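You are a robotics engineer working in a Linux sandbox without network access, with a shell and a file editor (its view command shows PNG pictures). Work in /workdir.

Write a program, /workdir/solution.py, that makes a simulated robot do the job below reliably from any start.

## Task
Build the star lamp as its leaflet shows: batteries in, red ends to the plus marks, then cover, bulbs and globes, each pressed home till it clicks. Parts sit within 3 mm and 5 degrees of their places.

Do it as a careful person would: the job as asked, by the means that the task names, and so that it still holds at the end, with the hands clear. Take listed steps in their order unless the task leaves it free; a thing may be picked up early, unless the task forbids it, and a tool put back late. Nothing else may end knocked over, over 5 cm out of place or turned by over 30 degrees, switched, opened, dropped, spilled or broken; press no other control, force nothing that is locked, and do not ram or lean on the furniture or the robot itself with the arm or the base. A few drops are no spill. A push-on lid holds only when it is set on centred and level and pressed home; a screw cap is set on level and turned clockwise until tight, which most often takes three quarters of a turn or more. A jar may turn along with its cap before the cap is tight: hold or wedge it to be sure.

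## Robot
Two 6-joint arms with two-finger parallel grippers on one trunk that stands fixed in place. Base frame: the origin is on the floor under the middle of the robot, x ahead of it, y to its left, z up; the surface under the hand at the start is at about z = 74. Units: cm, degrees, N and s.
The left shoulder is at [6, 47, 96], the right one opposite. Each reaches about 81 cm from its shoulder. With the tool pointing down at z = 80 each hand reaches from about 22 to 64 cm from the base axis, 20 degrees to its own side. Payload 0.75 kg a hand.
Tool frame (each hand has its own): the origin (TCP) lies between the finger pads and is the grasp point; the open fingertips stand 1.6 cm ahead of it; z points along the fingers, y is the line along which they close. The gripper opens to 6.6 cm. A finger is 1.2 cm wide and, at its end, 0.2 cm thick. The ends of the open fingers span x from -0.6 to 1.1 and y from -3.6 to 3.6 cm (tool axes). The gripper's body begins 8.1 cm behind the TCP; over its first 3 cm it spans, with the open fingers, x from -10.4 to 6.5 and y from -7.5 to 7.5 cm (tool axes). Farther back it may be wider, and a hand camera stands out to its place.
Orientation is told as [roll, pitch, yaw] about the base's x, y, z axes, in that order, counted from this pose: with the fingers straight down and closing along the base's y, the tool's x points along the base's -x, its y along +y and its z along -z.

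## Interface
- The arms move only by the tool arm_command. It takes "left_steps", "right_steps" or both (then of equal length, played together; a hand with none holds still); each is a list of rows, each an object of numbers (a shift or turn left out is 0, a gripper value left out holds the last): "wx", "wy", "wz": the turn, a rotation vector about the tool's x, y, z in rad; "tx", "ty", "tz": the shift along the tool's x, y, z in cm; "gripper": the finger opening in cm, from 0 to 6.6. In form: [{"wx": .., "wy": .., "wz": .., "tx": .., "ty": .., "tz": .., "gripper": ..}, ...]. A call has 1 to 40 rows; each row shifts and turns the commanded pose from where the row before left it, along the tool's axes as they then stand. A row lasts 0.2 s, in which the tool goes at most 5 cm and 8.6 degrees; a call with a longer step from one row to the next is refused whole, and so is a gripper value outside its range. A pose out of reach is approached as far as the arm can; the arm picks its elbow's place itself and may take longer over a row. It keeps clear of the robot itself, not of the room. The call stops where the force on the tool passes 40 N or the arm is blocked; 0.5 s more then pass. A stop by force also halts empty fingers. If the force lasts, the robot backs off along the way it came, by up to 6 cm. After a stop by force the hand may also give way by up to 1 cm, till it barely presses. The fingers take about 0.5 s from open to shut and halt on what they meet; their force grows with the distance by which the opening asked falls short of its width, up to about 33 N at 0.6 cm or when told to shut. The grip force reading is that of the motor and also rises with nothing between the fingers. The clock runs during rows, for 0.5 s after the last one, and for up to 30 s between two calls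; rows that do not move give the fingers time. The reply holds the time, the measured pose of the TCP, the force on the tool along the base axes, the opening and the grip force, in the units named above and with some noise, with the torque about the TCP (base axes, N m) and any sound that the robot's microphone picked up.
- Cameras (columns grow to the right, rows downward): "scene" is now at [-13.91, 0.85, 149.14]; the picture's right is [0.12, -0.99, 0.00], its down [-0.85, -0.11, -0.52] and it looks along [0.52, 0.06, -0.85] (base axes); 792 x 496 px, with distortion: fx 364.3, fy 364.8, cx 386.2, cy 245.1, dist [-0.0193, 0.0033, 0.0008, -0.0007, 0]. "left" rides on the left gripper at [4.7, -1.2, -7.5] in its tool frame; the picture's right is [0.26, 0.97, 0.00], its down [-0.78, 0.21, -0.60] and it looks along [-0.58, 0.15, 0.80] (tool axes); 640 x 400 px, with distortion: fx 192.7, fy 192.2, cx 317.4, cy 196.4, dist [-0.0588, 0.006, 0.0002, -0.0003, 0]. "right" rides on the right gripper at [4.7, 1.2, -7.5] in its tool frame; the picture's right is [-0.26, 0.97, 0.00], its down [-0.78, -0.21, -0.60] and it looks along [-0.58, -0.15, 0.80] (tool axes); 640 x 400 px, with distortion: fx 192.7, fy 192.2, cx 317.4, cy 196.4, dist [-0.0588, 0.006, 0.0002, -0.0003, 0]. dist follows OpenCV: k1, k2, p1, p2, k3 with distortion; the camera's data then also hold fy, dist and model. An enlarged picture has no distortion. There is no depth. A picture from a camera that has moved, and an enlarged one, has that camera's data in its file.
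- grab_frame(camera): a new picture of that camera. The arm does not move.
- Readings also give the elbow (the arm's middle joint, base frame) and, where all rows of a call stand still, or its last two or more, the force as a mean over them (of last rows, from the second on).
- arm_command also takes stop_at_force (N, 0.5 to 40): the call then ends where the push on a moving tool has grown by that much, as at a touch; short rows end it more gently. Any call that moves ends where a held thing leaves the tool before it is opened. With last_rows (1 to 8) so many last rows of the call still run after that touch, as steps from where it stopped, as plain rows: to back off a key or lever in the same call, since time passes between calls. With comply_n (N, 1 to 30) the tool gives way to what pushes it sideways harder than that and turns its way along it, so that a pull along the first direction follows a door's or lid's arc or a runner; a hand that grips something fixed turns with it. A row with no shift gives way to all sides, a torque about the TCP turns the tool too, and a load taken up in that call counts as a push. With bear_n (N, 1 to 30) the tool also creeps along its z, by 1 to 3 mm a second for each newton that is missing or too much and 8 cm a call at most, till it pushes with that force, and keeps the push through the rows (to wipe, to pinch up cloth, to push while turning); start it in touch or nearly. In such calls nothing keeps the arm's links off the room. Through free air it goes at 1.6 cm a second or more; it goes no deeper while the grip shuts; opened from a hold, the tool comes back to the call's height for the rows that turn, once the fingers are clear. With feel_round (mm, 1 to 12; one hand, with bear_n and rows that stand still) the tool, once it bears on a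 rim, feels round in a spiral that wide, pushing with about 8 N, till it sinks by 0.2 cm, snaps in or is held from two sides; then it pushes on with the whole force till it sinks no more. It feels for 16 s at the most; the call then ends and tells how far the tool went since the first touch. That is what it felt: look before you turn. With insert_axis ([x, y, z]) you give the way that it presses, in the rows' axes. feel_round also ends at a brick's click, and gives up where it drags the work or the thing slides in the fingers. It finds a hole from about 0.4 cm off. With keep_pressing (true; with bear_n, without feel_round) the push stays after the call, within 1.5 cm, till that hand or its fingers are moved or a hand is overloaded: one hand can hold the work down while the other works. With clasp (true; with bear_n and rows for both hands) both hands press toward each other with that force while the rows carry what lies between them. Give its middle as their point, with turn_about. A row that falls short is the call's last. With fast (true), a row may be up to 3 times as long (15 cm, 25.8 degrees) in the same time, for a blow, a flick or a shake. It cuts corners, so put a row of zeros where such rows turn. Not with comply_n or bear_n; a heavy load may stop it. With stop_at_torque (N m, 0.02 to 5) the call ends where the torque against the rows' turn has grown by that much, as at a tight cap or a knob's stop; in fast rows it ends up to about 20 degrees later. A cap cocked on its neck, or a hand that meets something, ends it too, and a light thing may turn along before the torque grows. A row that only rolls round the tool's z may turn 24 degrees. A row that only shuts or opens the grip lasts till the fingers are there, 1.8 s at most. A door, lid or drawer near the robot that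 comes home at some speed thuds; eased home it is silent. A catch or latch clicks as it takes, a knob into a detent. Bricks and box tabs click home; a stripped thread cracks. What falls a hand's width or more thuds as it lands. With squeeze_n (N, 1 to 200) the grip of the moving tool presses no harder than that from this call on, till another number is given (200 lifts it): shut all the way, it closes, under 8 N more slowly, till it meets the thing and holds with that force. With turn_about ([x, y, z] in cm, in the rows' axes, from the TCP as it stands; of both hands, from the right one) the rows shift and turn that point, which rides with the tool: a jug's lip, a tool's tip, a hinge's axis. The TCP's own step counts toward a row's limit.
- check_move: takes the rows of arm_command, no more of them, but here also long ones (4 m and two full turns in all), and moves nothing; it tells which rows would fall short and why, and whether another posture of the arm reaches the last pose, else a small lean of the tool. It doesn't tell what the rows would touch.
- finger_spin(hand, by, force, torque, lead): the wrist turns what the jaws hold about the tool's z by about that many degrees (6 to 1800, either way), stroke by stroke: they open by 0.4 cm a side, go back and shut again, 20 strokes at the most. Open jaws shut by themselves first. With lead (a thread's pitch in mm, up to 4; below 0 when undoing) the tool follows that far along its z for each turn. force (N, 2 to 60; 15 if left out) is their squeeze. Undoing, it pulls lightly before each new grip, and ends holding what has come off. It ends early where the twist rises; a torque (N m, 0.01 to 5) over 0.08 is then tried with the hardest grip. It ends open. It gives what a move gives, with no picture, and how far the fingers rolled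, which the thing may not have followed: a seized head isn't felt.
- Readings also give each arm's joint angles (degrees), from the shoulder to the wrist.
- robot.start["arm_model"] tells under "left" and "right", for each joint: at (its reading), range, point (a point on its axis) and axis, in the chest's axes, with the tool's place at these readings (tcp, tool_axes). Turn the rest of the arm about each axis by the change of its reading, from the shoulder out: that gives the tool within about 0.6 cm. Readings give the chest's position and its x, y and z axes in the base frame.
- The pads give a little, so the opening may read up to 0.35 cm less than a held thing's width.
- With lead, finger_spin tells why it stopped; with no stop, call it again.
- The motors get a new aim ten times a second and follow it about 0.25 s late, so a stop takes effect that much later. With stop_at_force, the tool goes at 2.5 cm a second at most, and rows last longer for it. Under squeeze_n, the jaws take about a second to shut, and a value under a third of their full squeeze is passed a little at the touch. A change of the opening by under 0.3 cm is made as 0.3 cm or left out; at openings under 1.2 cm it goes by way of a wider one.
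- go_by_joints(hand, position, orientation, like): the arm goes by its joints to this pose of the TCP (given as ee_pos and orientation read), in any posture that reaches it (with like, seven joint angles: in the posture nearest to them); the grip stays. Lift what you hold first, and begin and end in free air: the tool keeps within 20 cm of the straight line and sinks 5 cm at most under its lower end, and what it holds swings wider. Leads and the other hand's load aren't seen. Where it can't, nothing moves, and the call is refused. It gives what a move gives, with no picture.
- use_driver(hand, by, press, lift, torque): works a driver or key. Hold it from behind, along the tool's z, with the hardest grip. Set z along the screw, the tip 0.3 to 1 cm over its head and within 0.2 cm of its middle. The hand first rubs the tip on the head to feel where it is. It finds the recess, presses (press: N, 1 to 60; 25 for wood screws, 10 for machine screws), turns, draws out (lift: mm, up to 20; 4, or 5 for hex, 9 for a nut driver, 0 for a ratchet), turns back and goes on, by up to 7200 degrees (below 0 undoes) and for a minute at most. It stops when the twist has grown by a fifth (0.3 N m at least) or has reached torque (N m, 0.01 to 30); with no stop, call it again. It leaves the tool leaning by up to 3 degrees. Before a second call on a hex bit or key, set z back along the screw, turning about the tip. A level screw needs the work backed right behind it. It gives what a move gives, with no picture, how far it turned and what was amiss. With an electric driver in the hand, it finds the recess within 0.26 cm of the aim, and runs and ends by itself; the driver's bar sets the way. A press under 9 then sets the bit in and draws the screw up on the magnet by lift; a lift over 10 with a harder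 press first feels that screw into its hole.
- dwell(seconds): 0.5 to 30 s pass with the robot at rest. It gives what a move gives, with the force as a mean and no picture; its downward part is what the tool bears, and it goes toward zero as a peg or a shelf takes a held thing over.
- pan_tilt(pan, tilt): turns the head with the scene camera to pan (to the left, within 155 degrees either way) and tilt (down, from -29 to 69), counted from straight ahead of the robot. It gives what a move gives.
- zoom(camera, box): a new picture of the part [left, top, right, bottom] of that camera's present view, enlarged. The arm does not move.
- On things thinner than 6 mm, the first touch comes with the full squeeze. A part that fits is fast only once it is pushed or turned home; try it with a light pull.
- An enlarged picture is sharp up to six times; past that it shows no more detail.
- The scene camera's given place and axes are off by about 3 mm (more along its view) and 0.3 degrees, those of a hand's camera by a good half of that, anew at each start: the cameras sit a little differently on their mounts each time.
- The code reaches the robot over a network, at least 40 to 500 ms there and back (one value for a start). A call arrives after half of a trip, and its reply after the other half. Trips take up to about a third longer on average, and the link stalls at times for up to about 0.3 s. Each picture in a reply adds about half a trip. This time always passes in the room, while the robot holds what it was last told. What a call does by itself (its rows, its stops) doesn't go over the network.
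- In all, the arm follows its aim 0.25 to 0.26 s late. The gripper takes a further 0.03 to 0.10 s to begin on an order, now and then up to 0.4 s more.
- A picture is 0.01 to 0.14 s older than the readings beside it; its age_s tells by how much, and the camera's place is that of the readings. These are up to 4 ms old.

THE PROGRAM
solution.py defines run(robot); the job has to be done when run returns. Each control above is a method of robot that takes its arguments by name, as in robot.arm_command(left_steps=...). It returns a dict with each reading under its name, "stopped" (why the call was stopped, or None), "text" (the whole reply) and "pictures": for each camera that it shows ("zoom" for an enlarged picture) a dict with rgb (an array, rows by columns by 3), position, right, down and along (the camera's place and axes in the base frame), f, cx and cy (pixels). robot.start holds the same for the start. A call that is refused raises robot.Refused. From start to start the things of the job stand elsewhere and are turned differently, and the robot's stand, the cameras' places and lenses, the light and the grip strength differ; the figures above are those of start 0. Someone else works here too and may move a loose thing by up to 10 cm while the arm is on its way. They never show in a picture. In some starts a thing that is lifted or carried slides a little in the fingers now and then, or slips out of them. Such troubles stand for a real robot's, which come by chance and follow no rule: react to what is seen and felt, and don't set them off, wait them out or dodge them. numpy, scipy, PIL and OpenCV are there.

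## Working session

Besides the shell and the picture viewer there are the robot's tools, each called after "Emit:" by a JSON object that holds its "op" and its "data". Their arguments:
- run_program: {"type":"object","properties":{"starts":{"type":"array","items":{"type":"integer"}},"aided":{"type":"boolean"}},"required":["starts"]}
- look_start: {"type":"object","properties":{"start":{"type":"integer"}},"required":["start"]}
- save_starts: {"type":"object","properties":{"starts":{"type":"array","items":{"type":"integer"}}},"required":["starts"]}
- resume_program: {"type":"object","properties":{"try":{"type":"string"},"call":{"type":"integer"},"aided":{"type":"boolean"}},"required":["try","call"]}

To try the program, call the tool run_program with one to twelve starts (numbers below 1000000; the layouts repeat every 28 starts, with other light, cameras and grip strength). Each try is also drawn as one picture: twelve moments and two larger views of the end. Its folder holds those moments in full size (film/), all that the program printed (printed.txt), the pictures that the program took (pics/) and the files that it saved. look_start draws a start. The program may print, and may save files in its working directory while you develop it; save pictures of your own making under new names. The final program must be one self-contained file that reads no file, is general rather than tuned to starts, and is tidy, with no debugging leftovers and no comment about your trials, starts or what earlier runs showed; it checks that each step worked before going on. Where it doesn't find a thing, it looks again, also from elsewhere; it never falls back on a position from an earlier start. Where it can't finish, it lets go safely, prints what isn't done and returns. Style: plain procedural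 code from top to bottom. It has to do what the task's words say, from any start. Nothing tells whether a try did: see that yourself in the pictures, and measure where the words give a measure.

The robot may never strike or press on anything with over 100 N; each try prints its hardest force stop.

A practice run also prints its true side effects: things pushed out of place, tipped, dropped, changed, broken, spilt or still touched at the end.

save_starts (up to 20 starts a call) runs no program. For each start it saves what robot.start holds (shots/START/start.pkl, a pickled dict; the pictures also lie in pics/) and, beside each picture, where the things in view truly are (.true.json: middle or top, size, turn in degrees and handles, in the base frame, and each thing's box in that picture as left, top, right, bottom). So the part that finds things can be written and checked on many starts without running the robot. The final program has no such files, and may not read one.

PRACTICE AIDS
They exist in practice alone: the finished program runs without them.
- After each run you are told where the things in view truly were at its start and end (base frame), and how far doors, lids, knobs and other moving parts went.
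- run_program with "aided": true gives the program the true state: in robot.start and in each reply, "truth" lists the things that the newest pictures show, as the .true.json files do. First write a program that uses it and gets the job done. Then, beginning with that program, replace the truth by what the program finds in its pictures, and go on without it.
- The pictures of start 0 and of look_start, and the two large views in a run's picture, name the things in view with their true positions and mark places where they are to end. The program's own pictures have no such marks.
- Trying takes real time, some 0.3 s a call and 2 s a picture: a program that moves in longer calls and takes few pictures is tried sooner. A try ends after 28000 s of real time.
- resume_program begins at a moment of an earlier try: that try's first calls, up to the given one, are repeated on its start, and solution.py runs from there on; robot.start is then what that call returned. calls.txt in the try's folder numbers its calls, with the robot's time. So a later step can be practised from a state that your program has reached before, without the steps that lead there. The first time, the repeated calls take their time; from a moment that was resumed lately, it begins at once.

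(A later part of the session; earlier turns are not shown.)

```bash
cd /workdir; cat dev/src/30_vision.py dev/src/35_shapes.py dev/src/38_kinds.py
```

```text
# ---------------------------------------------------------------- pictures and edge fitting

# An edge is sought as a rise in a mix of channels: brightness in three colours, and hues, which shadows leave alone.
RED, GREEN, BLUE, REDDISH, GREENISH, BLUISH = np.eye(6)
GREY, ANY = (RED + GREEN + BLUE) / 3, np.zeros(6)
SCENE, STAR = slice(24, 30), slice(30, 36)      # where their errors stand, behind those of the arms


def camera_pose(data):
    axes = np.array([data["right"], data["down"], data["along"]]).T
    return frame(data["position"], Rotation.from_matrix(axes).as_matrix())


def look(arm=None, at=None, span=None):
    """A picture from an arm's camera or the scene camera: whole, or so many cm wide about a point."""
    lens = world.lenses[arm.side if arm else "scene"]
    size = np.array(lens.size, float)
    middle, half = size / 2, size / 2
    if at is not None:
        local = apply(inv(tool(arm) @ arm.mount if arm else lens.pose), at)
        half = half * np.clip(lens.f * span / max(local[2], 1) / size[0], 1 / 6, 1)
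        middle = np.clip(pixels(lens, local), half, size - half)
    box = np.r_[middle - half, middle + half].tolist()
    data = listen(world.robot.zoom(camera=arm.side if arm else "scene", box=box))["pictures"]["zoom"]
    lens.pose = camera_pose(data)
    if arm:
        arm.q = inverse(arm, lens.pose @ inv(arm.mount))
    return Record(arm=arm, f=data["f"], cx=data["cx"], cy=data["cy"], size=data["rgb"].shape[1::-1],
                  image=cv2.GaussianBlur(data["rgb"].astype(np.float32), (0, 0), 0.8), hidden=[],
                  pose=arm.mount if arm else lens.pose, q=arm and arm.q, width=arm and arm.width)


def eye(picture, errors=None):
    """Where the camera truly was."""
    errors = world.errors if errors is None else errors
    if not picture.arm:
        return nudged(picture.pose, errors[SCENE])
    own = errors[picture.arm.slot]
    return forward(picture.arm, picture.q + own[:6]) @ nudged(picture.pose, own[6:])


def eye_in_hand(picture):
    return nudged(picture.pose, world.errors[picture.arm.slot][6:])


def pixels(picture, points):
    return points[..., :2] / np.maximum(points[..., 2:], 0.5) * picture.f + [picture.cx, picture.cy]


def in_view(picture, uv, border=4):
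    return ((uv > border) & (uv < np.array(picture.size) - 1 - border)).all(-1)


def colours_at(picture, uv):
    u, v = np.moveaxis(np.atleast_3d(uv.T).T if uv.ndim == 2 else uv, -1, 0).astype(np.float32)
    found = cv2.remap(picture.image, u, v, cv2.INTER_LINEAR, borderMode=cv2.BORDER_REPLICATE)
    return found.reshape(uv.shape[:-1] + (3,))


def channels(rgb):
    total = rgb.sum(-1, keepdims=True)
    return np.concatenate([rgb, 300 * (rgb - total / 3) / (0.4 * total + 200)], -1)


def on_level(picture, uv, height):
    """The points at that height which these pixels show."""
    pose = eye(picture)
    ray = np.c_[(np.atleast_2d(uv) - [picture.cx, picture.cy]) / picture.f, np.ones(len(np.atleast_2d(uv)))]
    ray = ray @ pose[:3, :3].T
    return pose[:3, 3] + ray * (np.reshape(height, (-1, 1)) - pose[2, 3]) / np.minimum(ray[:, 2:], -1e-3)


def covered(picture, uv, solid, margin):
    """Which pixels lie on a convex solid, given by points in the camera's frame."""
    hull = cv2.convexHull(pixels(picture, solid).astype(np.float32))[:, 0]
    normals = unit(np.roll(hull, -1, 0) - hull)[:, ::-1] * [1, -1]
    return (uv @ normals.T - (hull * normals).sum(1)).max(1) < margin


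def outline(picture, pose, solid, colour):
    """Edge points round a convex solid: places, outward normals, and the colour that rises outward."""
    uv = pixels(picture, apply(pose, solid))
    hull = cv2.convexHull(uv.astype(np.float32), returnPoints=False)[:, 0]
    hull = np.r_[hull, hull[0]]
    sides = np.diff(uv[hull], axis=0)
    along = np.r_[0, np.cumsum(norm(sides, axis=1))]
    count = int(np.clip(along[-1] / 5, 14, 80))
    at = (np.arange(count) + 0.5) / count * along[-1]
    points = np.stack([np.interp(at, along, solid[hull, axis]) for axis in range(3)], 1)
    normals = unit(sides[np.searchsorted(along, at) - 1])[:, ::-1] * [1, -1]
    return points, normals, np.tile(colour, (count, 1))


def segment(picture, pose, first, last, side, colour):
    """Edge points along a straight edge, across which the colour rises toward that side."""
    ends = apply(pose, [first, last])
    count = int(np.clip(norm(np.subtract(*pixels(picture, ends))) / 7, 2, 24))
    plane = np.cross(*ends)
    normal = unit(plane[:2]) * np.sign(plane @ pose[:3, :3] @ side)
    points = first + np.outer((np.arange(count) + 0.8) / (count + 0.6), last - first)
    return points, np.tile(normal, (count, 1)), np.tile(colour, (count, 1))


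def ring(picture, pose, radius, height, colour):
    """Edge points on the near half of a band round a body of revolution; the colour rises toward its +z."""
    points = lathe([(radius, height)], 24)
    points = points[(unit(inv(pose)[:3, 3] - points) * points)[:, :2].sum(1) > 0.12 * radius]
    planes = np.cross(apply(pose, points), np.cross(UP, points) @ pose[:3, :3].T)
    normals = unit(planes[:, :2]) * np.sign(planes @ pose[:3, 2])[:, None]
    return points, normals, np.tile(colour, (len(points), 1))


def beside(picture, pose, edges, solid, margin=1):
    """The edge points that do not fall on that solid."""
    return only(edges, ~covered(picture, pixels(picture, apply(pose, edges[0])), apply(pose, solid), margin))


def joined(edges):
    return [np.concatenate(column) for column in zip(*edges)]


def only(edges, wanted):
    return [column[wanted] for column in edges]


def find_edges(picture, uv, normals, colours, reach):
    """How far along each normal the colour rises most, and whether that is an edge at all."""
    steps = np.arange(-reach - 2, reach + 2.01, 0.5)
    values = channels(colours_at(picture, uv[:, None] + steps[:, None] * normals[:, None]))
    change, steps = values[:, 6:] - values[:, :-6], steps[3:-3]
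    rise = np.where(colours.any(1)[:, None], np.einsum("ijk,ik->ij", change, colours), 0.7 * norm(change, axis=-1))
    peaks = rise[:, 1:-1] >= np.maximum(rise[:, 2:], rise[:, :-2])
    best = 1 + np.argmax(peaks * (rise * (1 - 0.4 * (steps / reach) ** 2))[:, 1:-1], 1)
    before, peak, after = (rise[np.arange(len(best)), best + shift] for shift in (-1, 0, 1))
    found = (peak > 12) & (peak >= before) & (peak >= after)
    return steps[best] + 0.25 * (after - before) / np.maximum(2 * peak - before - after, 1e-3) * found, found


def fit(views, edges, place, spread, reach, start=None):
    """Fits a model's edges to pictures.

    views are (picture, camera pose) pairs; place(x) gives the model's pose, with x = 0 expected
    within the covariance spread; reach is how many pixels off the edges may be at first.
    """
    x = np.zeros(len(spread)) if start is None else np.array(start, float)
    prior = inv(spread)
    reaches = [reach * 0.7 ** step for step in range(9) if reach * 0.7 ** step > 3.5] + [3, 3]
    for reach in np.round(reaches):
        matches, expected = [], 0
        for picture, camera in views:
            inward = inv(camera)
            pose = inward @ place(x)
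            model = edges(picture, pose)
            local = apply(pose, model[0])
            uv = pixels(picture, local)
            shown = in_view(picture, uv) & (local[:, 2] > 1)
            for solid in picture.hidden:
                shown &= ~covered(picture, uv, solid, 2 + picture.f / 150)
            if shown.any():
                points, normals, colours, uv = only(list(model) + [uv], shown)
                offsets, found = find_edges(picture, uv, normals, colours, reach)
                matches.append([picture, inward] + only([points, normals, uv + normals * offsets[:, None]], found))
                expected += shown.sum()

        def misses(x):
            pose = place(x)
            return np.concatenate([[]] + [((pixels(picture, apply(inward @ pose, points)) - seen) * normals).sum(1)
                                          for picture, inward, points, normals, seen in matches])

        miss, gradient, step = misses(x), slope(misses, x), np.zeros(len(x))
        for share in (0.6, 0.36, 0.24, 0.18, 0.15):
            scale = max(reach * share, 1.0)
            weights = 1 / (1 + ((miss + gradient @ step) / scale) ** 2) ** 2 / max(scale, 2) ** 2
            certainty = gradient.T @ (gradient * weights[:, None]) + prior
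            step = np.linalg.solve(certainty, -gradient.T @ (weights * miss) - prior @ x)
        x = x + step
    good = np.sum(np.abs(miss + gradient @ step) < 1.5)
    return Record(x=x, pose=place(x), spread=inv(certainty), count=good, share=good / max(expected, 10))


def variances(*deviations):
    return np.diag(np.hstack(deviations) ** 2)


# ---------------------------------------------------------------- shapes

# The star's frame lies in the middle of its top face, x toward a tip.
STAR_HEIGHT, RIM_HEIGHT, SOCKET_HEIGHT = 2.7, 0.53, 0.99
SPOKES = turn(2, np.arange(10) * 36 * DEG)[:, :3, 0]
CORNERS = SPOKES * np.tile([12.5, 6.214], 5)[:, None]
FLANKS = unit(np.cross(np.roll(CORNERS, -1, 0) - CORNERS, UP))
FACE = CORNERS * (1 - 0.323 / (FLANKS[0] @ CORNERS[0]))
SOCKETS = SPOKES[::2] * 7.95
SOCKET = lathe([(0.9, 0), (0.9, 0.825), (0.735, SOCKET_HEIGHT)])
BAY, BAY_DEPTH, CRADLE_DEPTH = rectangle(3.065, 2.618), 2.4, 1.9

BOARD, BOARD_HEIGHT = rectangle(16.9, 39.8), 0.9
STANDS = [lathe([(1, 0), (1, 1)]) + (x, y, 0) for x, y in ((-5, 20.25), (-5, 25.75), (-11, 17.5), (-11, 23), (-11, 28.5))]
PIPS = [rectangle(0.15, 0.3, 0.3) + (x, y, 0) for x in (-5.7, -7.3, -11.2, -12.8) for y in (-17.2, -20.8)]
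LEAFLET = np.vstack([rectangle(0.1, 18.5) + (17.5, 0, 0), rectangle(5, 18.5) + (22.5, 0, 26)])


def finger_section(z, width):
    """The corners of the finger on the tool's +y side, at that place along it."""
    back = 1.6 - z
    inner, outer = width / 2 + min(0.107 * back, 0.4), width / 2 + 0.18 + 0.478 * back
    return [[x, y, z] for x in (-0.135 - 0.375 * back, 0.865 + 0.183 * back) for y in (inner, outer)]


def fingers(width, base=-6.0):
    finger = np.array(finger_section(1.6, width) + finger_section(base, width))
    return [finger, finger * [1, -1, 1]]


def hide_fingers(picture):
    picture.hidden += [apply(inv(eye_in_hand(picture)), finger) for finger in fingers(picture.width)]
    return picture


def finger_edges(picture, pose):
    edges = joined([outline(picture, pose, finger, GREY) for finger in fingers(picture.width, -0.4)])
    return only(edges, edges[0][:, 2] > -0.2)


def over_star(points):
    outside = points @ FLANKS.T > FLANKS[0] @ CORNERS[0]
    return ~(outside[..., ::2] & outside[..., 1::2]).any(-1)


def star_edges(picture, pose):
    """The face's border, the foot of the walls, the bay or its cover, and the sockets. The rim's top may glare."""
    viewer, edges = inv(pose)[:3, 3], []
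    for i, flank in enumerate(FLANKS):
        ends = [i, (i + 1) % 10]
        inner = FACE[ends] + UP * RIM_HEIGHT * ((viewer - FACE[i]) @ flank > 0)
        edges.append(segment(picture, pose, *inner, -flank, BLUE))
        if (viewer - CORNERS[i]) @ flank > 0:
            foot = segment(picture, pose, *(CORNERS[ends] - UP * STAR_HEIGHT), flank, GREENISH - REDDISH)
            edges.append(only(foot, ~over_star(foot[0] + (viewer - foot[0]) * STAR_HEIGHT / (viewer[2] + STAR_HEIGHT))))
    if world.filled["cover"]:
        points, normals, colours = cover_edges(picture, pose @ COVER.seats[0])
        edges.append((apply(COVER.seats[0], points), normals, colours))
    else:
        edges += [segment(picture, pose, BAY[i], BAY[i - 1], BAY[i] + BAY[i - 1], GREEN) for i in range(4)]
    edges = joined(edges)
    for socket in SOCKETS:
        edges = beside(picture, pose, edges, SOCKET + socket, 3)
    return joined([edges] + [outline(picture, pose, SOCKET + socket, GREEN)
                             for i, socket in enumerate(SOCKETS) if i not in world.filled["globe"]])


def board_edges(picture, pose):
    return joined([segment(picture, pose, a + (b - a) * share, a + (b - a) * (share + 0.25), a + b, REDDISH - BLUISH)
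                   for a, b in zip(BOARD, np.roll(BOARD, 1, 0)) for share in np.arange(4) / 4]
                  + [outline(picture, pose, stand, BLUISH - REDDISH) for stand in STANDS])


# Batteries and bulbs have their frames in the middle, z toward the red end or the glass. A globe's frame
# lies in the middle of its ball, the cover's in the top of its plate, z up.
CELL_BODY = lathe([(0.715, -2.5), (0.715, 2.4)])
GLASS = lathe([(0.65, -0.47), (0.65, 0.8), (0.55, 1.1), (0.28, 1.3)])
STEM = lathe([(0.365, -1.3), (0.465, -1.2), (0.465, -0.47)])
BALL = lathe([(1.6 * np.cos(angle), 1.6 * np.sin(angle)) for angle in np.linspace(-0.7, 1.5, 13)])
NECK = lathe([(1.2, -2.1), (1.2, -1.05)])
PLATE = np.vstack([rectangle(3.5, 3), rectangle(3.5, 3, -0.1)])
LIP = rectangle(3.0, 2.55, -0.6)
KNOB = lathe([(0.88, 0), (0.88, 1.3), (0.76, 1.42)])


def white_edge(picture):
    """In the hand's shadow, white may be darker than what lies behind it."""
    return ANY if picture.arm else -BLUE


def battery_edges(picture, pose):
    points, normals, colours = outline(picture, pose, CELL_BODY, REDDISH - GREENISH)
    colours[points[:, 2] > 1.53] *= -1
    return joined([(points, normals, colours), ring(picture, pose, 0.715, 1.53, REDDISH - GREENISH)])


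def bulb_edges(picture, pose):
    glass = outline(picture, pose, GLASS, BLUISH)
    glass[2][glass[0][:, 2] < -0.04] = white_edge(picture)
    stem = [beside(picture, pose, outline(picture, pose, STEM, ANY), GLASS)] if picture.arm else []
    return joined([beside(picture, pose, glass, STEM), ring(picture, pose, 0.65, -0.04, -BLUISH)] + stem)


def globe_edges(picture, pose):
    return joined([beside(picture, pose, outline(picture, pose, BALL, white_edge(picture)), NECK),
                   beside(picture, pose, outline(picture, pose, NECK, ANY), BALL)])


def cover_edges(picture, pose):
    return joined([beside(picture, pose, outline(picture, pose, PLATE, GREENISH - REDDISH), KNOB),
                   outline(picture, pose, KNOB, BLUISH)])


# ---------------------------------------------------------------- the kinds of parts

def spun(count, pose=np.eye(4), whole=2 * np.pi):
    return turn(2, np.arange(count) * whole / count) @ pose


def grip_at(point, pitch, width, gap, cost, depth=1.6, roll=0.0, spin=0.0):
    """A way to hold a part: the tool's pose in its frame, with that depth of the pads at the point.

    At pitch 0 the fingers point down the part's z; a pitch above 0 brings the camera toward that end.
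    """
    pose = turn(2, spin) @ frame(point) @ turn(1, np.pi + pitch) @ turn(2, roll) @ frame((-0.365, 0, -depth))
    return Record(pose=pose, width=width, opening=width + 2 * gap, cost=cost, fits=roll == 0)


def side_grip(along, pitch, width, gap, cost, roll=0.0):
    """Holds a cylinder that lies on its side, the fingertips just clear of the ground."""
    return grip_at((-np.sign(pitch) * (0.52 - 0.5 * abs(np.cos(pitch))), 0, along), pitch, width, gap, cost, roll=roll)


def knob_grips(height):
    return [grip_at((-0.4 * np.sin(pitch), 0, height + 0.5 * abs(np.sin(pitch))), pitch, 1.8, 0.5, 2 * pitch ** 2, spin=spin)
            for pitch in np.arange(-42, 43, 7) * DEG for spin in np.arange(0, 180, 15) * DEG]


def whitish(c):
    """Pixels without a hue that are brighter than the others of their sort nearby."""
    blue = c @ BLUE
    plain = (np.abs(c @ (REDDISH - GREENISH)) < 16) & (c @ BLUISH > -18) & (blue > 70)
    usual = (blue * plain).sum() / max(plain.sum(), 1)
    around = (cv2.blur(blue * plain, (111, 111)) + 0.2 * usual) / (cv2.blur(1.0 * plain, (111, 111)) + 0.2)
    return plain & (blue > 1.15 * around)


# hue tells a kind's pixels; blur is the size of their patch and mark its middle. rests are the ways a part may lie
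# about and underside what it then lies on. spins leave it looking the same. seats are its places in the star.
# On its way there it begins to enter at the height entry, and its point at the height lead has to pass a narrow
# opening at the height mouth; below the height catch it is in. leeway is how far to shift the aim after a miss,
# and sway how far the part tends to swivel between the fingers.
LYING = turn(1, np.pi / 2)
BATTERY = Record(
    name="battery", solids=[CELL_BODY], edges=battery_edges, hue=lambda c: c @ (GREENISH - REDDISH) > 28,
    blur=0.8, mark=-0.4 * UP, rests=spun(12, LYING), spins=spun(36),
    underside=lathe([(0.715, z) for z in np.linspace(-2.45, 2.35, 17)]),
    grips=[side_grip(along, sign * pitch, 1.43, gap, 2 * np.cos(pitch) ** 2 + abs(along) + 0.8 - gap)
           for sign in (1, -1) for pitch in np.arange(55, 126, 7) * DEG for along in (0, -0.8, 0.8) for gap in (0.4, 0.8)]
    + [side_grip(0, np.pi / 2, 5.0, 0.6, 1.5, roll) for roll in (-np.pi / 2, np.pi / 2)],
    seats=[frame((x, 0, -1.2)) @ turn(2, -np.pi / 2) @ LYING for x in (1.27, -1.27)],
    entry=1.9, mouth=1.9, lead=0, catch=0.75, leeway=(0.16, 0.08, 0), sway=0.06)
COVER = Record(
    name="cover", solids=[PLATE, KNOB], edges=cover_edges,
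    hue=lambda c: (c @ (REDDISH - GREENISH) > 40) & (c @ (BLUISH - GREENISH) > -5),
    blur=1.8, mark=0 * UP, rests=spun(8, whole=np.pi), spins=spun(2),
    underside=np.vstack([np.linspace(LIP, np.roll(LIP, 1, 0), 24).reshape(-1, 3), PLATE - 0.1 * UP]),
    grips=knob_grips(0.2), seats=[frame(0.25 * UP)],
    entry=0.4, mouth=0.4, lead=-0.6, catch=0.5, leeway=0.16, sway=0.04)
BULB = Record(
    name="bulb", solids=[GLASS, STEM], edges=bulb_edges, hue=lambda c: (c @ BLUISH < -55) & (c @ GREENISH > 3),
    blur=0.4, mark=0.6 * UP, rests=spun(12, LYING), spins=spun(36),
    underside=lathe([(0.65, z) for z in np.linspace(-0.45, 0.8, 5)]),
    grips=[side_grip(0.35, pitch, 1.3, gap, 0.7 - gap)
           for pitch in np.r_[36:55:3, 62:120:14, -47, -62:-120:-14] * DEG for gap in (0.3, 0.7)]
    + [side_grip(0, np.pi / 2, 2.6, 0.4, 1.5, roll) for roll in (-np.pi / 2, np.pi / 2)],
    seats=[frame(socket + (SOCKET_HEIGHT + 0.47) * UP) for socket in SOCKETS],
    entry=0.83, mouth=0.83, lead=-1.3, catch=0.4, leeway=0.16, sway=0.025)
GLOBE = Record(
    name="globe", solids=[BALL, NECK], edges=globe_edges, hue=whitish,
    blur=0.8, mark=0 * UP, rests=[np.eye(4), *spun(8, turn(1, 79 * DEG))], spins=spun(36),
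    underside=np.vstack([BALL, NECK]),
    grips=[grip_at((0, 0, 0), pitch, 3.2, gap, 1 - gap, 0.95) for pitch in np.arange(-60, 61, 6) * DEG for gap in (0.5, 1.0)]
    + [grip_at((0, 0, 0.15), pitch * DEG, 3.2, 0.7, 1.2, 1.35) for pitch in (-60, -56, -52, 48, 52, 56)],
    seats=[frame(socket + 2.1 * UP) for socket in SOCKETS],
    entry=2.8, mouth=1.0, lead=-2.1, catch=0.5, leeway=0.16, sway=0.005)
KINDS = [BATTERY, COVER, BULB, GLOBE]

# Ways to press on the top of a part, with the lowest edge of the nearly shut fingertips.
POKES = [grip_at(0.45 * np.clip(pitch / 0.3, -1, 1) * np.array([-np.cos(pitch), 0, np.sin(pitch)]), pitch, 0.4, 0,
                 6 * pitch ** 2) for pitch in np.arange(-54, 55, 6) * DEG]


def fitted_parts():
    return [Record(kind=kind, seat=seat, pose=world.star @ kind.seats[seat])
            for kind in KINDS for seat in world.filled[kind.name]]


def empty_seats(kind):
    return [seat for seat in range(len(kind.seats)) if seat not in world.filled[kind.name]]


def next_kind():
    return next((kind for kind in KINDS if empty_seats(kind)), None)


def loose_parts(kind):
    return [part for part in world.parts if part.kind is kind]


def resting_parts(kind):
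    """The parts that lie in their seats but have not clicked home."""
    return [part for part in loose_parts(kind) if part.seat is not None]


def listen(reply):
    """Books a click to the empty seat nearest to the hand at work, and a pop to the nearest part that was home."""
    for sound in re.findall("snap|click|pop", str(reply.get("heard"))):
        arm, kind = world.worker, next_kind()

        def distance(pose):
            return norm((pose - tool(arm))[:2, 3])

        if sound == "pop" and fitted_parts():
            part = min(fitted_parts(), key=lambda part: distance(part.pose) - 2 * (part.pose - world.star)[2, 3])
            world.filled[part.kind.name].remove(part.seat)
        elif sound != "pop" and kind:
            seat = min(empty_seats(kind), key=lambda seat: distance(world.star @ kind.seats[seat]))
            world.filled[kind.name].append(seat)
            world.parts = [part for part in world.parts if part.kind is not kind or part.seat != seat]
            world.presses = 0
            if arm.held and arm.held.kind is kind:
                arm.held = None
    return reply
```

```bash
cd /workdir; cat dev/src/50_terrain.py dev/src/60_star.py dev/src/62_survey.py
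```

```text
# ---------------------------------------------------------------- keeping clear

CELL, ORIGIN, CELLS = 0.2, np.array([0.0, -70.0]), (500, 700)
MARGINS = (0.0, 0.2, 0.4, 0.8, 1.6)
BODY = np.array([[x, y, -7.3] for x in (-3, 0, 3) for y in np.linspace(-7.5, 7.5, 9)]
                + [[x, y, z] for x in (4.8, 6.5) for y in (-3.3, -1.1, 1.1, 3.3) for z in (-7.2, -10)]
                + [[x, y, -8.3] for x in (-5, -7, -9, -10.6) for y in (-2.2, 0, 2.2)]
                + [[x, y, -12] for x in (-10.6, -3, 3) for y in ((-2.2, 2.2) if x < -3 else (-7.5, 7.5))]
                + [[x, y, z] for x in (-3.5, 3.5) for y in (-3.5, 3.5) for z in (-16, -22)])
CHEST = rectangle(18.2, 69, 83)


def hand_points(width):
    sections = np.array([finger_section(z, width) for z in (1.6, 1.1, 0.5, -0.3, -1.2, -2.2, -3.4, -4.6, -6)])
    finger = np.hstack([sections, (sections[:, :2] + sections[:, 2:]) / 2]).reshape(-1, 3)
    return np.vstack([finger, finger * [1, -1, 1], BODY])


def surface_height(points):
    """The height of the table, the board, the star's face or its open bay under these points."""
    on_board = (np.abs(apply(inv(world.board), points)[..., :2]) < BOARD[0, :2]).all(-1)
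    local = apply(inv(world.star), points)
    in_bay = (np.abs(local[..., :2]) < BAY[0, :2]).all(-1) & (not world.filled["cover"])
    return world.board[2, 3] + np.where(over_star(local), STAR_HEIGHT - CRADLE_DEPTH * in_bay, -BOARD_HEIGHT * ~on_board)


def on_the_star(part):
    return part.pose[2, 3] > world.board[2, 3] and surface_height(part.pose[:3, 3]) > world.board[2, 3]


def filled_cells(corners):
    cells = np.round((np.asarray(corners)[:, :2] - ORIGIN) / CELL).astype(np.int32)[:, ::-1]
    return cv2.fillPoly(np.zeros(CELLS, np.uint8), [np.ascontiguousarray(cells)], 1) > 0


def paint(heights, corners, top):
    np.maximum(heights, np.float32(top), out=heights, where=filled_cells(corners))


def paint_solid(heights, points):
    paint(heights, cv2.convexHull(points[:, :2].astype(np.float32))[:, 0], points[:, 2].max())


def terrain(without=(), star=True):
    """Height maps of everything on the table, grown sideways by each of the margins."""
    heights = np.full(CELLS, world.board[2, 3] - BOARD_HEIGHT, np.float32)
    paint_solid(heights, CHEST)
    for solid in [BOARD, LEAFLET] + STANDS + PIPS:
        paint_solid(heights, apply(world.board, solid))
    if star:
        paint(heights, apply(world.star, CORNERS), world.star[2, 3])
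        heights[filled_cells(apply(world.star, BAY))] = world.star[2, 3] - BAY_DEPTH
        for i in range(10):
            rim = np.vstack([CORNERS[[i, i - 1]], FACE[[i, i - 1]]]) + UP * RIM_HEIGHT
            paint_solid(heights, apply(world.star, rim))
        for socket in SOCKETS:
            paint_solid(heights, apply(world.star, SOCKET + socket))
    for part in world.parts + (fitted_parts() if star else []):
        if not any(part is other for other in without):
            for solid in part.kind.solids:
                paint_solid(heights, apply(part.pose, solid))
    sizes = [2 * round(margin / CELL) + 1 for margin in MARGINS]
    return np.stack([cv2.dilate(heights, cv2.getStructuringElement(cv2.MORPH_ELLIPSE, (n, n))) for n in sizes], -1)


def headroom(maps, points):
    cells = np.clip(np.nan_to_num((points[..., :2] - ORIGIN) / CELL + 0.5).astype(int), 0, np.array(CELLS) - 1)
    return points[..., 2:] - maps[cells[..., 0], cells[..., 1]]


def clearance(maps, points):
    """About how far each point is from the nearest thing; below 0 inside it."""
    return np.minimum(headroom(maps, points), MARGINS).max(-1)


def travel(arm, goal, grip=None, pace=1.0):
    """Goes to these joint angles, with the shoulder lifting the hand just clear of what lies between."""
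    points = hand_points(max(arm.width, grip or 0))
    if arm.held:
        points = np.vstack([points, apply(arm.held.in_hand, arm.held.kind.solids[0])])
    maps, path = terrain(), np.array([arm.q] + sweep(arm, arm.q, goal, pace))
    lift, rows = np.zeros(len(path)), np.arange(len(path))
    for _ in range(4):
        poses = forward(arm, path - np.outer(lift, SHOULDER) + joint_errors(arm))
        lack = np.maximum(2.0 - headroom(maps, apply(poses, points))[..., -1].min(1), 0)
        lift += lack / np.maximum(norm(poses[:, :2, 3] - arm.shoulder[:2], axis=1), 30)
        lift = (lift - 0.025 * np.abs(rows[:, None] - rows)).max(1)
    high = path - np.outer(lift, SHOULDER)
    rise = sweep(arm, path[0], high[0], 0.5) if lift[0] > 0.02 else []
    fall = sweep(arm, high[-1], goal, 0.5) if lift[-1] > 0.002 else []
    follow(arm, rise + list(high[1:]) + fall, grip)


def park(arm):
    if not arm.parked:
        travel(arm, np.array([8, -8, 98, 0, 75, 0]) * DEG * arm.mirror)
        arm.parked = True


def use(arm):
    """Makes room for this arm."""
    for other in world.arms:
        if other is not arm:
            park(other)
    arm.parked, world.worker = False, arm


# ---------------------------------------------------------------- the star, and calibrating on it

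VIEWING = np.array([[20, 24, 98, -65, 27, -76], [17, 60, 33, -39, 95, 31],
                    [-16, 16, 106, 66, 34, -1], [-23, 43, 62, 54, 59, 123]]) * DEG


def doubt_star(shift, angle):
    world.doubt[STAR, STAR] += variances(shift, shift, 0, 0, 0, angle)


def learn(effect, spread, seen, left):
    """A Kalman step: something that the errors shift by effect, within spread, was seen off by so much, within left."""
    gain = world.doubt @ effect.T @ inv(spread)
    world.errors += gain @ seen
    world.doubt -= gain @ (spread - left) @ gain.T
    world.star, world.errors[STAR] = nudged(world.star, world.errors[STAR]), 0
    world.board[2, 3] = world.star[2, 3] - STAR_HEIGHT


def see_star(picture, needed=0.5):
    """Fits the star to a picture, and learns from it about the arm, the camera and the star's place.

    Returns the star's pose in the camera's frame, or None if it is not there.
    """
    camera, star = eye(picture), world.star
    hidden = picture.hidden + [apply(inv(camera) @ part.pose, solid) for part in fitted_parts()
                               for solid in part.kind.solids if part.kind is BULB or part.kind is GLOBE]
    picture = Record(**{**vars(picture), "hidden": hidden})
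    effect = slope(lambda x: difference(camera @ inv(eye(picture, world.errors + x)) @ nudged(star, x[STAR]), star),
                   np.zeros(len(world.errors)))
    lever = slope(lambda x: difference(nudged(camera, x) @ inv(camera) @ star, star), np.zeros(6))
    wobble = variances([0.06] * 3, [0.2 * DEG] * 3) * (1 if picture.arm else 0.03)
    spread = effect @ world.doubt @ effect.T + lever @ wobble @ lever.T
    values, axes = np.linalg.eigh(spread * np.outer(*[[1, 1, 1, 10, 10, 10]] * 2))
    strides = [axes[:, k] * np.sqrt(values[k]) / [1, 1, 1, 10, 10, 10] for k in (5, 4, 3)]
    reach = np.clip(2.5 * np.sqrt(values[5]) * picture.f / norm(star[:3, 3] - camera[:3, 3]), 8, 28)
    best = None
    for start in [None] + [stride * size for size in (1, -1, 2, -2) for stride in strides]:
        result = fit([(picture, camera)], star_edges, lambda x: nudged(star, x), 4 * spread, reach, start)
        best = result if best is None or result.count > best.count else best
        if best.share > 0.8:
            break
    if best.share < needed or best.count < 30:
        return None
    learn(effect, spread, best.x, inv(inv(best.spread) + 0.75 * inv(spread)))
    return inv(camera) @ best.pose


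def spot_star(picture):
    """The likeliest pose of the star: where a bright face lies within a dark rim of its shape."""
    height = world.star[2, 3] + RIM_HEIGHT / 2
    x, y = np.mgrid[15:90:CELL, -50:50:CELL]
    plan = colours_at(picture, pixels(picture, apply(inv(eye(picture)), np.dstack([x, y, x * 0 + height]))))
    found = []
    for angle in np.arange(-36, 36, 4) * DEG:
        bands = [cv2.fillPoly(np.zeros((131, 131), np.float32),
                              [np.round(apply(turn(2, angle), CORNERS * size)[:, 1::-1] / CELL + 65).astype(np.int32)], 1)
                 for size in (1.0, 0.93, 0.89, 0.8)]
        rim, face = bands[0] - bands[1], bands[2] - bands[3]
        match = cv2.matchTemplate(np.log(plan[..., 2] + 30), face / face.sum() - rim / rim.sum(), cv2.TM_CCORR)
        cell = np.unravel_index(np.argmax(match), match.shape)
        middle = tuple(np.add(cell, 65))
        found.append((match[cell], frame((x[middle], y[middle], world.star[2, 3])) @ turn(2, angle)))
    return max(found, key=lambda item: item[0])[1]


def find_star():
    """Looks all over the table for the star, with both arms out of the way."""
    for arm in world.arms:
        park(arm)
    for span in (110, 80):
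        spotted = spot_star(look(at=(52, 0, world.star[2, 3]), span=span))
        picture = look(at=spotted[:3, 3], span=45)
        poses = spotted @ turn(2, np.arange(5) * 72 * DEG)
        if world.filled["cover"]:
            poses = [min(poses, key=lambda pose: norm(difference(pose, world.star)[3:]))]
        best = max((fit([(picture, eye(picture))], star_edges, lambda x: nudged(pose, np.r_[x[:3], 0, 0, x[3]]),
                        variances(1, 1, 1, 0.1), 16) for pose in poses), key=lambda result: result.count)
        if best.share > 0.5:
            middle = pixels(picture, apply(inv(eye(picture)), best.pose[:3, 3]))
            world.star = frame(on_level(picture, middle, world.star[2, 3])[0], best.pose[:3, :3])
            doubt_star(1.5, 3 * DEG)
            if see_star(picture) is not None:
                return
    raise Setback("the star is not to be seen")


def find_fingers(arm):
    """Learns where the camera sits from how it sees its own fingertips."""
    picture = look(arm, tool(arm)[:3, 3] + tool(arm)[:3, 2], 11)
    result = fit([(picture, eye_in_hand(picture))], finger_edges, frame, variances([0.3] * 3), 24)
    if result.share > 0.6:
        shift = slice(arm.slot.start + 6, arm.slot.start + 9)
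        world.errors[shift] -= result.x
        world.doubt[shift, shift] = variances([0.05] * 3)


def calibrate(arm):
    """Views the star from several postures, which shows how far the joints' readings are off."""
    use(arm)
    views = 0
    for attempt, posture in enumerate(np.vstack([VIEWING, VIEWING])):
        way = world.star[:2, 3] - arm.shoulder[:2]
        travel(arm, posture * arm.mirror + np.eye(6)[0] * np.arctan2(way[1], way[0]), 4.0)
        if attempt == 0:
            find_fingers(arm)
        if see_star(hide_fingers(look(arm)), 0.6) is not None:
            views += 1
        else:
            find_star()
            use(arm)
        if views == len(VIEWING):
            arm.calibrated = True
            return
    raise Setback(f"the {arm.side} camera does not make out the star")


def wake(robot):
    world.robot, world.parts, world.presses, world.slides = robot, [], 0, 0
    world.attempt, world.failures = None, []
    world.filled = {"battery": [], "cover": [], "bulb": [], "globe": []}
    world.board = frame((60, 0, 74 + BOARD_HEIGHT))
    world.star = raised(world.board, STAR_HEIGHT)
    own = [2.5 * DEG] * 6 + [0.2] * 3 + [0.2 * DEG] * 3
    world.errors = np.zeros(36)
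    world.doubt = variances(own, own, [0.4] * 3, [0.35 * DEG] * 3, 0, 0, 0.25, 0.05 * DEG, 0.05 * DEG, 0)
    world.arms = [Record(side=side, slot=slice(12 * i, 12 * i + 12), mirror=np.array([sign, 1, 1, sign, 1, sign]),
                         shoulder=np.add(robot.start["chest position"], robot.start["arm_model"][side]["point"][1]),
                         bias=np.zeros(6), held=None, parked=False, calibrated=False)
                  for i, (side, sign) in enumerate((("left", 1), ("right", -1)))]
    world.worker = world.arms[0]
    take_readings(robot.start)
    world.lenses = {name: Record(f=data["f"], cx=data["cx"], cy=data["cy"], size=data["rgb"].shape[1::-1],
                                 pose=camera_pose(data)) for name, data in robot.start["pictures"].items()}
    for arm in world.arms:
        arm.aim, arm.mount = arm.q, inv(arm.read) @ world.lenses[arm.side].pose
    robot.pan_tilt(pan=0, tilt=45)
    look()


# ---------------------------------------------------------------- finding the loose parts

def find_board(pictures):
    """Fits the board, and levels the scene camera by it."""
    views = [(picture, eye(picture)) for picture in pictures]
    under_star = frame((*world.star[:2, 3], world.board[2, 3]))
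    starts = [world.board] + [frame((x, y, 0)) @ under_star for x in (1, 5, 9, -3) for y in (0, 5, -5)]
    for start in starts:
        result = fit(views, board_edges, lambda x: nudged(start, x), variances(3, 3, 0.3, 0.01, 0.01, 0.05), 28)
        if result.share > 0.6:
            break
    else:
        raise Setback("the board is not to be seen")
    seen = inv(views[0][1]) @ result.pose
    effect = slope(lambda x: difference(nudged(result.pose, x[STAR] * np.eye(6)[2]),
                                        eye(pictures[0], world.errors + x) @ seen)[2:5], np.zeros(len(world.errors)))
    noise = variances(0.1, 0.05 * DEG, 0.05 * DEG)
    spread = effect @ world.doubt @ effect.T + noise
    learn(effect, spread, result.x[2:5], 0)
    seen = eye(pictures[0]) @ seen
    world.board = frame((*seen[:2, 3], world.board[2, 3])) @ turn(2, np.arctan2(seen[1, 0], seen[0, 0]))


def leant(kind, pose):
    """A level pose let down on what lies beneath it, which may be a step."""
    points = kind.underside @ pose[:3, :3].T
    points = points[points[:, 2] < points[:, 2].min() + (0.45 if kind is COVER else 0.01)]
    floor = surface_height(pose[:3, 3] + points) - points[:, 2]
    spots = np.vstack([np.c_[np.ones(len(points)), points[:, 1] + a, b - points[:, 0]]
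                       for a in (-0.02, 0.02) for b in (-0.02, 0.02)])
    height, *lean = linprog([1, 0, 0], -spots, -np.tile(floor, 4), bounds=[(None, None), (-0.4, 0.4), (-0.4, 0.4)]).x
    return nudged(pose, np.r_[0, 0, height - pose[2, 3], lean, 0])


def lying_at(picture, uv, kind, rest):
    """The pose of a part that rests in this way and has its mark at that pixel."""
    mark, lift = apply(rest, kind.mark), -apply(rest, kind.underside)[:, 2].min()
    for level in world.board[2, 3] + np.array([STAR_HEIGHT, STAR_HEIGHT - CRADLE_DEPTH, 0, -BOARD_HEIGHT]):
        pose = frame(on_level(picture, uv, level + lift + mark[2])[0] - mark) @ rest
        if surface_height(pose[:3, 3] + SPOKES * 0.6).max() > level - 0.1:
            break
    if (kind is BATTERY or kind is COVER) and np.ptp(surface_height(apply(pose, kind.underside))) > 0.1:
        for _ in range(3):
            pose = leant(kind, frame(on_level(picture, uv, apply(pose, kind.mark)[2])[0] - mark) @ rest)
    return pose


def fit_part(picture, kind, pose, spread, reach, camera=None):
    """Fits a part from that pose; spread gives how far it may shift along, and turn about, the pose's outer axes."""
    return fit([(picture, eye(picture) if camera is None else camera)], kind.edges, lambda x: nudged(pose, x),
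               spread, reach)


def blot(mask, picture, solid, margin=2):
    points = apply(inv(eye(picture)), solid)
    if points[:, 2].min() > 1:
        hull = cv2.convexHull(np.clip(pixels(picture, points), -9999, 9999).astype(np.int32))
        cv2.polylines(cv2.fillPoly(mask, [hull], 0), [hull], True, 0, 2 * margin)


def spot_parts(picture, kind):
    """All the loose parts of a kind in a picture, each with how well it fits."""
    mask, found = kind.hue(channels(picture.image)).astype(np.float32), []
    walls = [np.vstack([CORNERS[[i, i - 1]] - UP * STAR_HEIGHT, CORNERS[[i, i - 1]] + UP * RIM_HEIGHT,
                        FACE[[i, i - 1]], FACE[[i, i - 1]] + UP * RIM_HEIGHT]) for i in range(10)]
    seated = [part for part in fitted_parts() if part.kind is kind] + resting_parts(kind)
    for solid in ([apply(world.board, LEAFLET)] + [apply(world.star, wall) for wall in walls + [BAY] * (kind is not BATTERY)]
                  + [apply(part.pose, solid) for part in seated for solid in kind.solids]):
        blot(mask, picture, solid)
    for arm in world.arms:
        if arm.held:
            blot(mask, picture, apply(tool(arm) @ arm.held.in_hand, 2 * np.vstack(arm.held.kind.solids)))
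    middle = on_level(picture, np.divide(picture.size, 2), world.board[2, 3])[0]
    scale = picture.f / norm(middle - eye(picture)[:3, 3])
    for _ in range(len(kind.seats) + 4):
        _, strength, _, uv = cv2.minMaxLoc(cv2.GaussianBlur(mask, (0, 0), kind.blur * scale))
        if strength < 0.3:
            break
        cv2.circle(mask, uv, int(1.5 * kind.blur * scale), 0, -1)
        tries = [(fit_part(picture, kind, lying_at(picture, uv, kind, rest), variances(0.5, 0.5, 0.02, 0.01, 0.01, 0.3),
                           1.2 * kind.blur * scale), rest) for rest in kind.rests]
        result, rest = max(tries, key=lambda item: item[0].share + 0.1 * item[1][2, 2])
        uv = pixels(picture, apply(inv(eye(picture)) @ result.pose, kind.mark))
        pose = lying_at(picture, uv, kind, turn(2, result.x[5]) @ rest)
        lean = 0.01 if np.allclose(pose[2, :3], rest[2, :3]) else 0.08
        result = fit_part(picture, kind, pose, variances(0.4, 0.4, 2 * lean, lean, lean, 0.15), 6)
        whole = in_view(picture, pixels(picture, apply(inv(eye(picture)) @ result.pose, np.vstack(kind.solids)))).mean()
        if result.share > 0.55 and whole > 0.6:
            found.append(Record(kind=kind, pose=result.pose, seat=None, score=result.share * whole))
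            for solid in kind.solids:
                blot(mask, picture, apply(result.pose, solid))
    return found


def spot_resting(kind):
    """The parts of that kind which are seen in seats where nothing has clicked home."""
    picture, found = look(at=world.star[:3, 3], span=40), []
    hue = cv2.GaussianBlur(kind.hue(channels(picture.image)).astype(np.float32), (0, 0), 5)
    for seat in empty_seats(kind):
        result = fit_part(picture, kind, world.star @ kind.seats[seat], variances([0.25] * 3, 0.02, 0.02, 0.02), 9)
        mark = pixels(picture, apply(inv(eye(picture)) @ result.pose, kind.mark))
        if result.share > 0.45 and (kind is COVER or cv2.getRectSubPix(hue, (1, 1), tuple(mark))[0, 0] > 0.4):
            found.append(Record(kind=kind, pose=result.pose, seat=seat))
    return found


def unseen(kind):
    held = [arm for arm in world.arms if arm.held and arm.held.kind is kind]
    return len(empty_seats(kind)) - len(loose_parts(kind)) - len(held)


def gather(pictures):
    """Adds the parts in these pictures to those that are known, up to the number that should be loose."""
    for kind in KINDS:
        found = [part for picture in pictures for part in spot_parts(picture, kind)]
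        for part in sorted(found, key=lambda part: -part.score):
            if unseen(kind) > 0 and all(norm(part.pose[:3, 3] - other.pose[:3, 3]) > kind.blur + 0.6
                                        for other in loose_parts(kind)):
                world.parts.append(part)


def read_marks():
    """Turns each battery's seat so that its red end lies toward the red plus mark."""
    picture = look(at=world.star[:3, 3], span=20)
    for i, seat in enumerate(BATTERY.seats):
        marks = [apply(inv(eye(picture)) @ world.star, SPOKES * 0.15 + (seat[0, 3], y, 0)) for y in (-3.9, 3.9)]
        redness = [(channels(colours_at(picture, pixels(picture, mark))) @ REDDISH).max() for mark in marks]
        BATTERY.seats[i] = frame(seat[:3, 3]) @ turn(2, (np.argmax(redness) - 0.5) * np.pi) @ LYING


def survey():
    """Finds the star, the board and the loose parts afresh."""
    find_star()
    tiles = [look(at=(x, y, world.board[2, 3]), span=60) for y in (-24, 24) for x in (33, 62)]
    find_board(tiles)
    world.parts = spot_resting(next_kind()) if next_kind() else []
    gather(tiles)


def search(kind):
    """Looks farther afield, then from the hands, which see behind the star and close to the robot."""
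    level = world.board[2, 3]
    survey()
    for x, y in ((45, 0), (70, 0), (30, 45), (30, -45), (65, 45), (65, -45)):
        if not loose_parts(kind):
            gather([look(at=(x, y, level), span=45)])
    for spot in (world.star[:3, 3], (24, 0, level), (24, 22, level), (24, -22, level), (62, 24, level), (62, -24, level)):
        for arm in world.arms:
            way = np.subtract(spot, arm.shoulder)
            if not loose_parts(kind) and spot[1] * arm.shoulder[1] > -500:
                lean = np.clip((norm(way[:2]) - 35) * 1.2, 0, 45) * DEG
                pose = frame(spot) @ turn(2, np.arctan2(way[1], way[0])) @ turn(1, np.pi - lean) @ frame((-4, 0, -16))
                use(arm)
                reach_over(arm, pose, OPEN)
                gather([hide_fingers(look(arm, spot, 36))])
    if not loose_parts(kind):
        raise Setback(f"no loose {kind.name} is to be seen")
```

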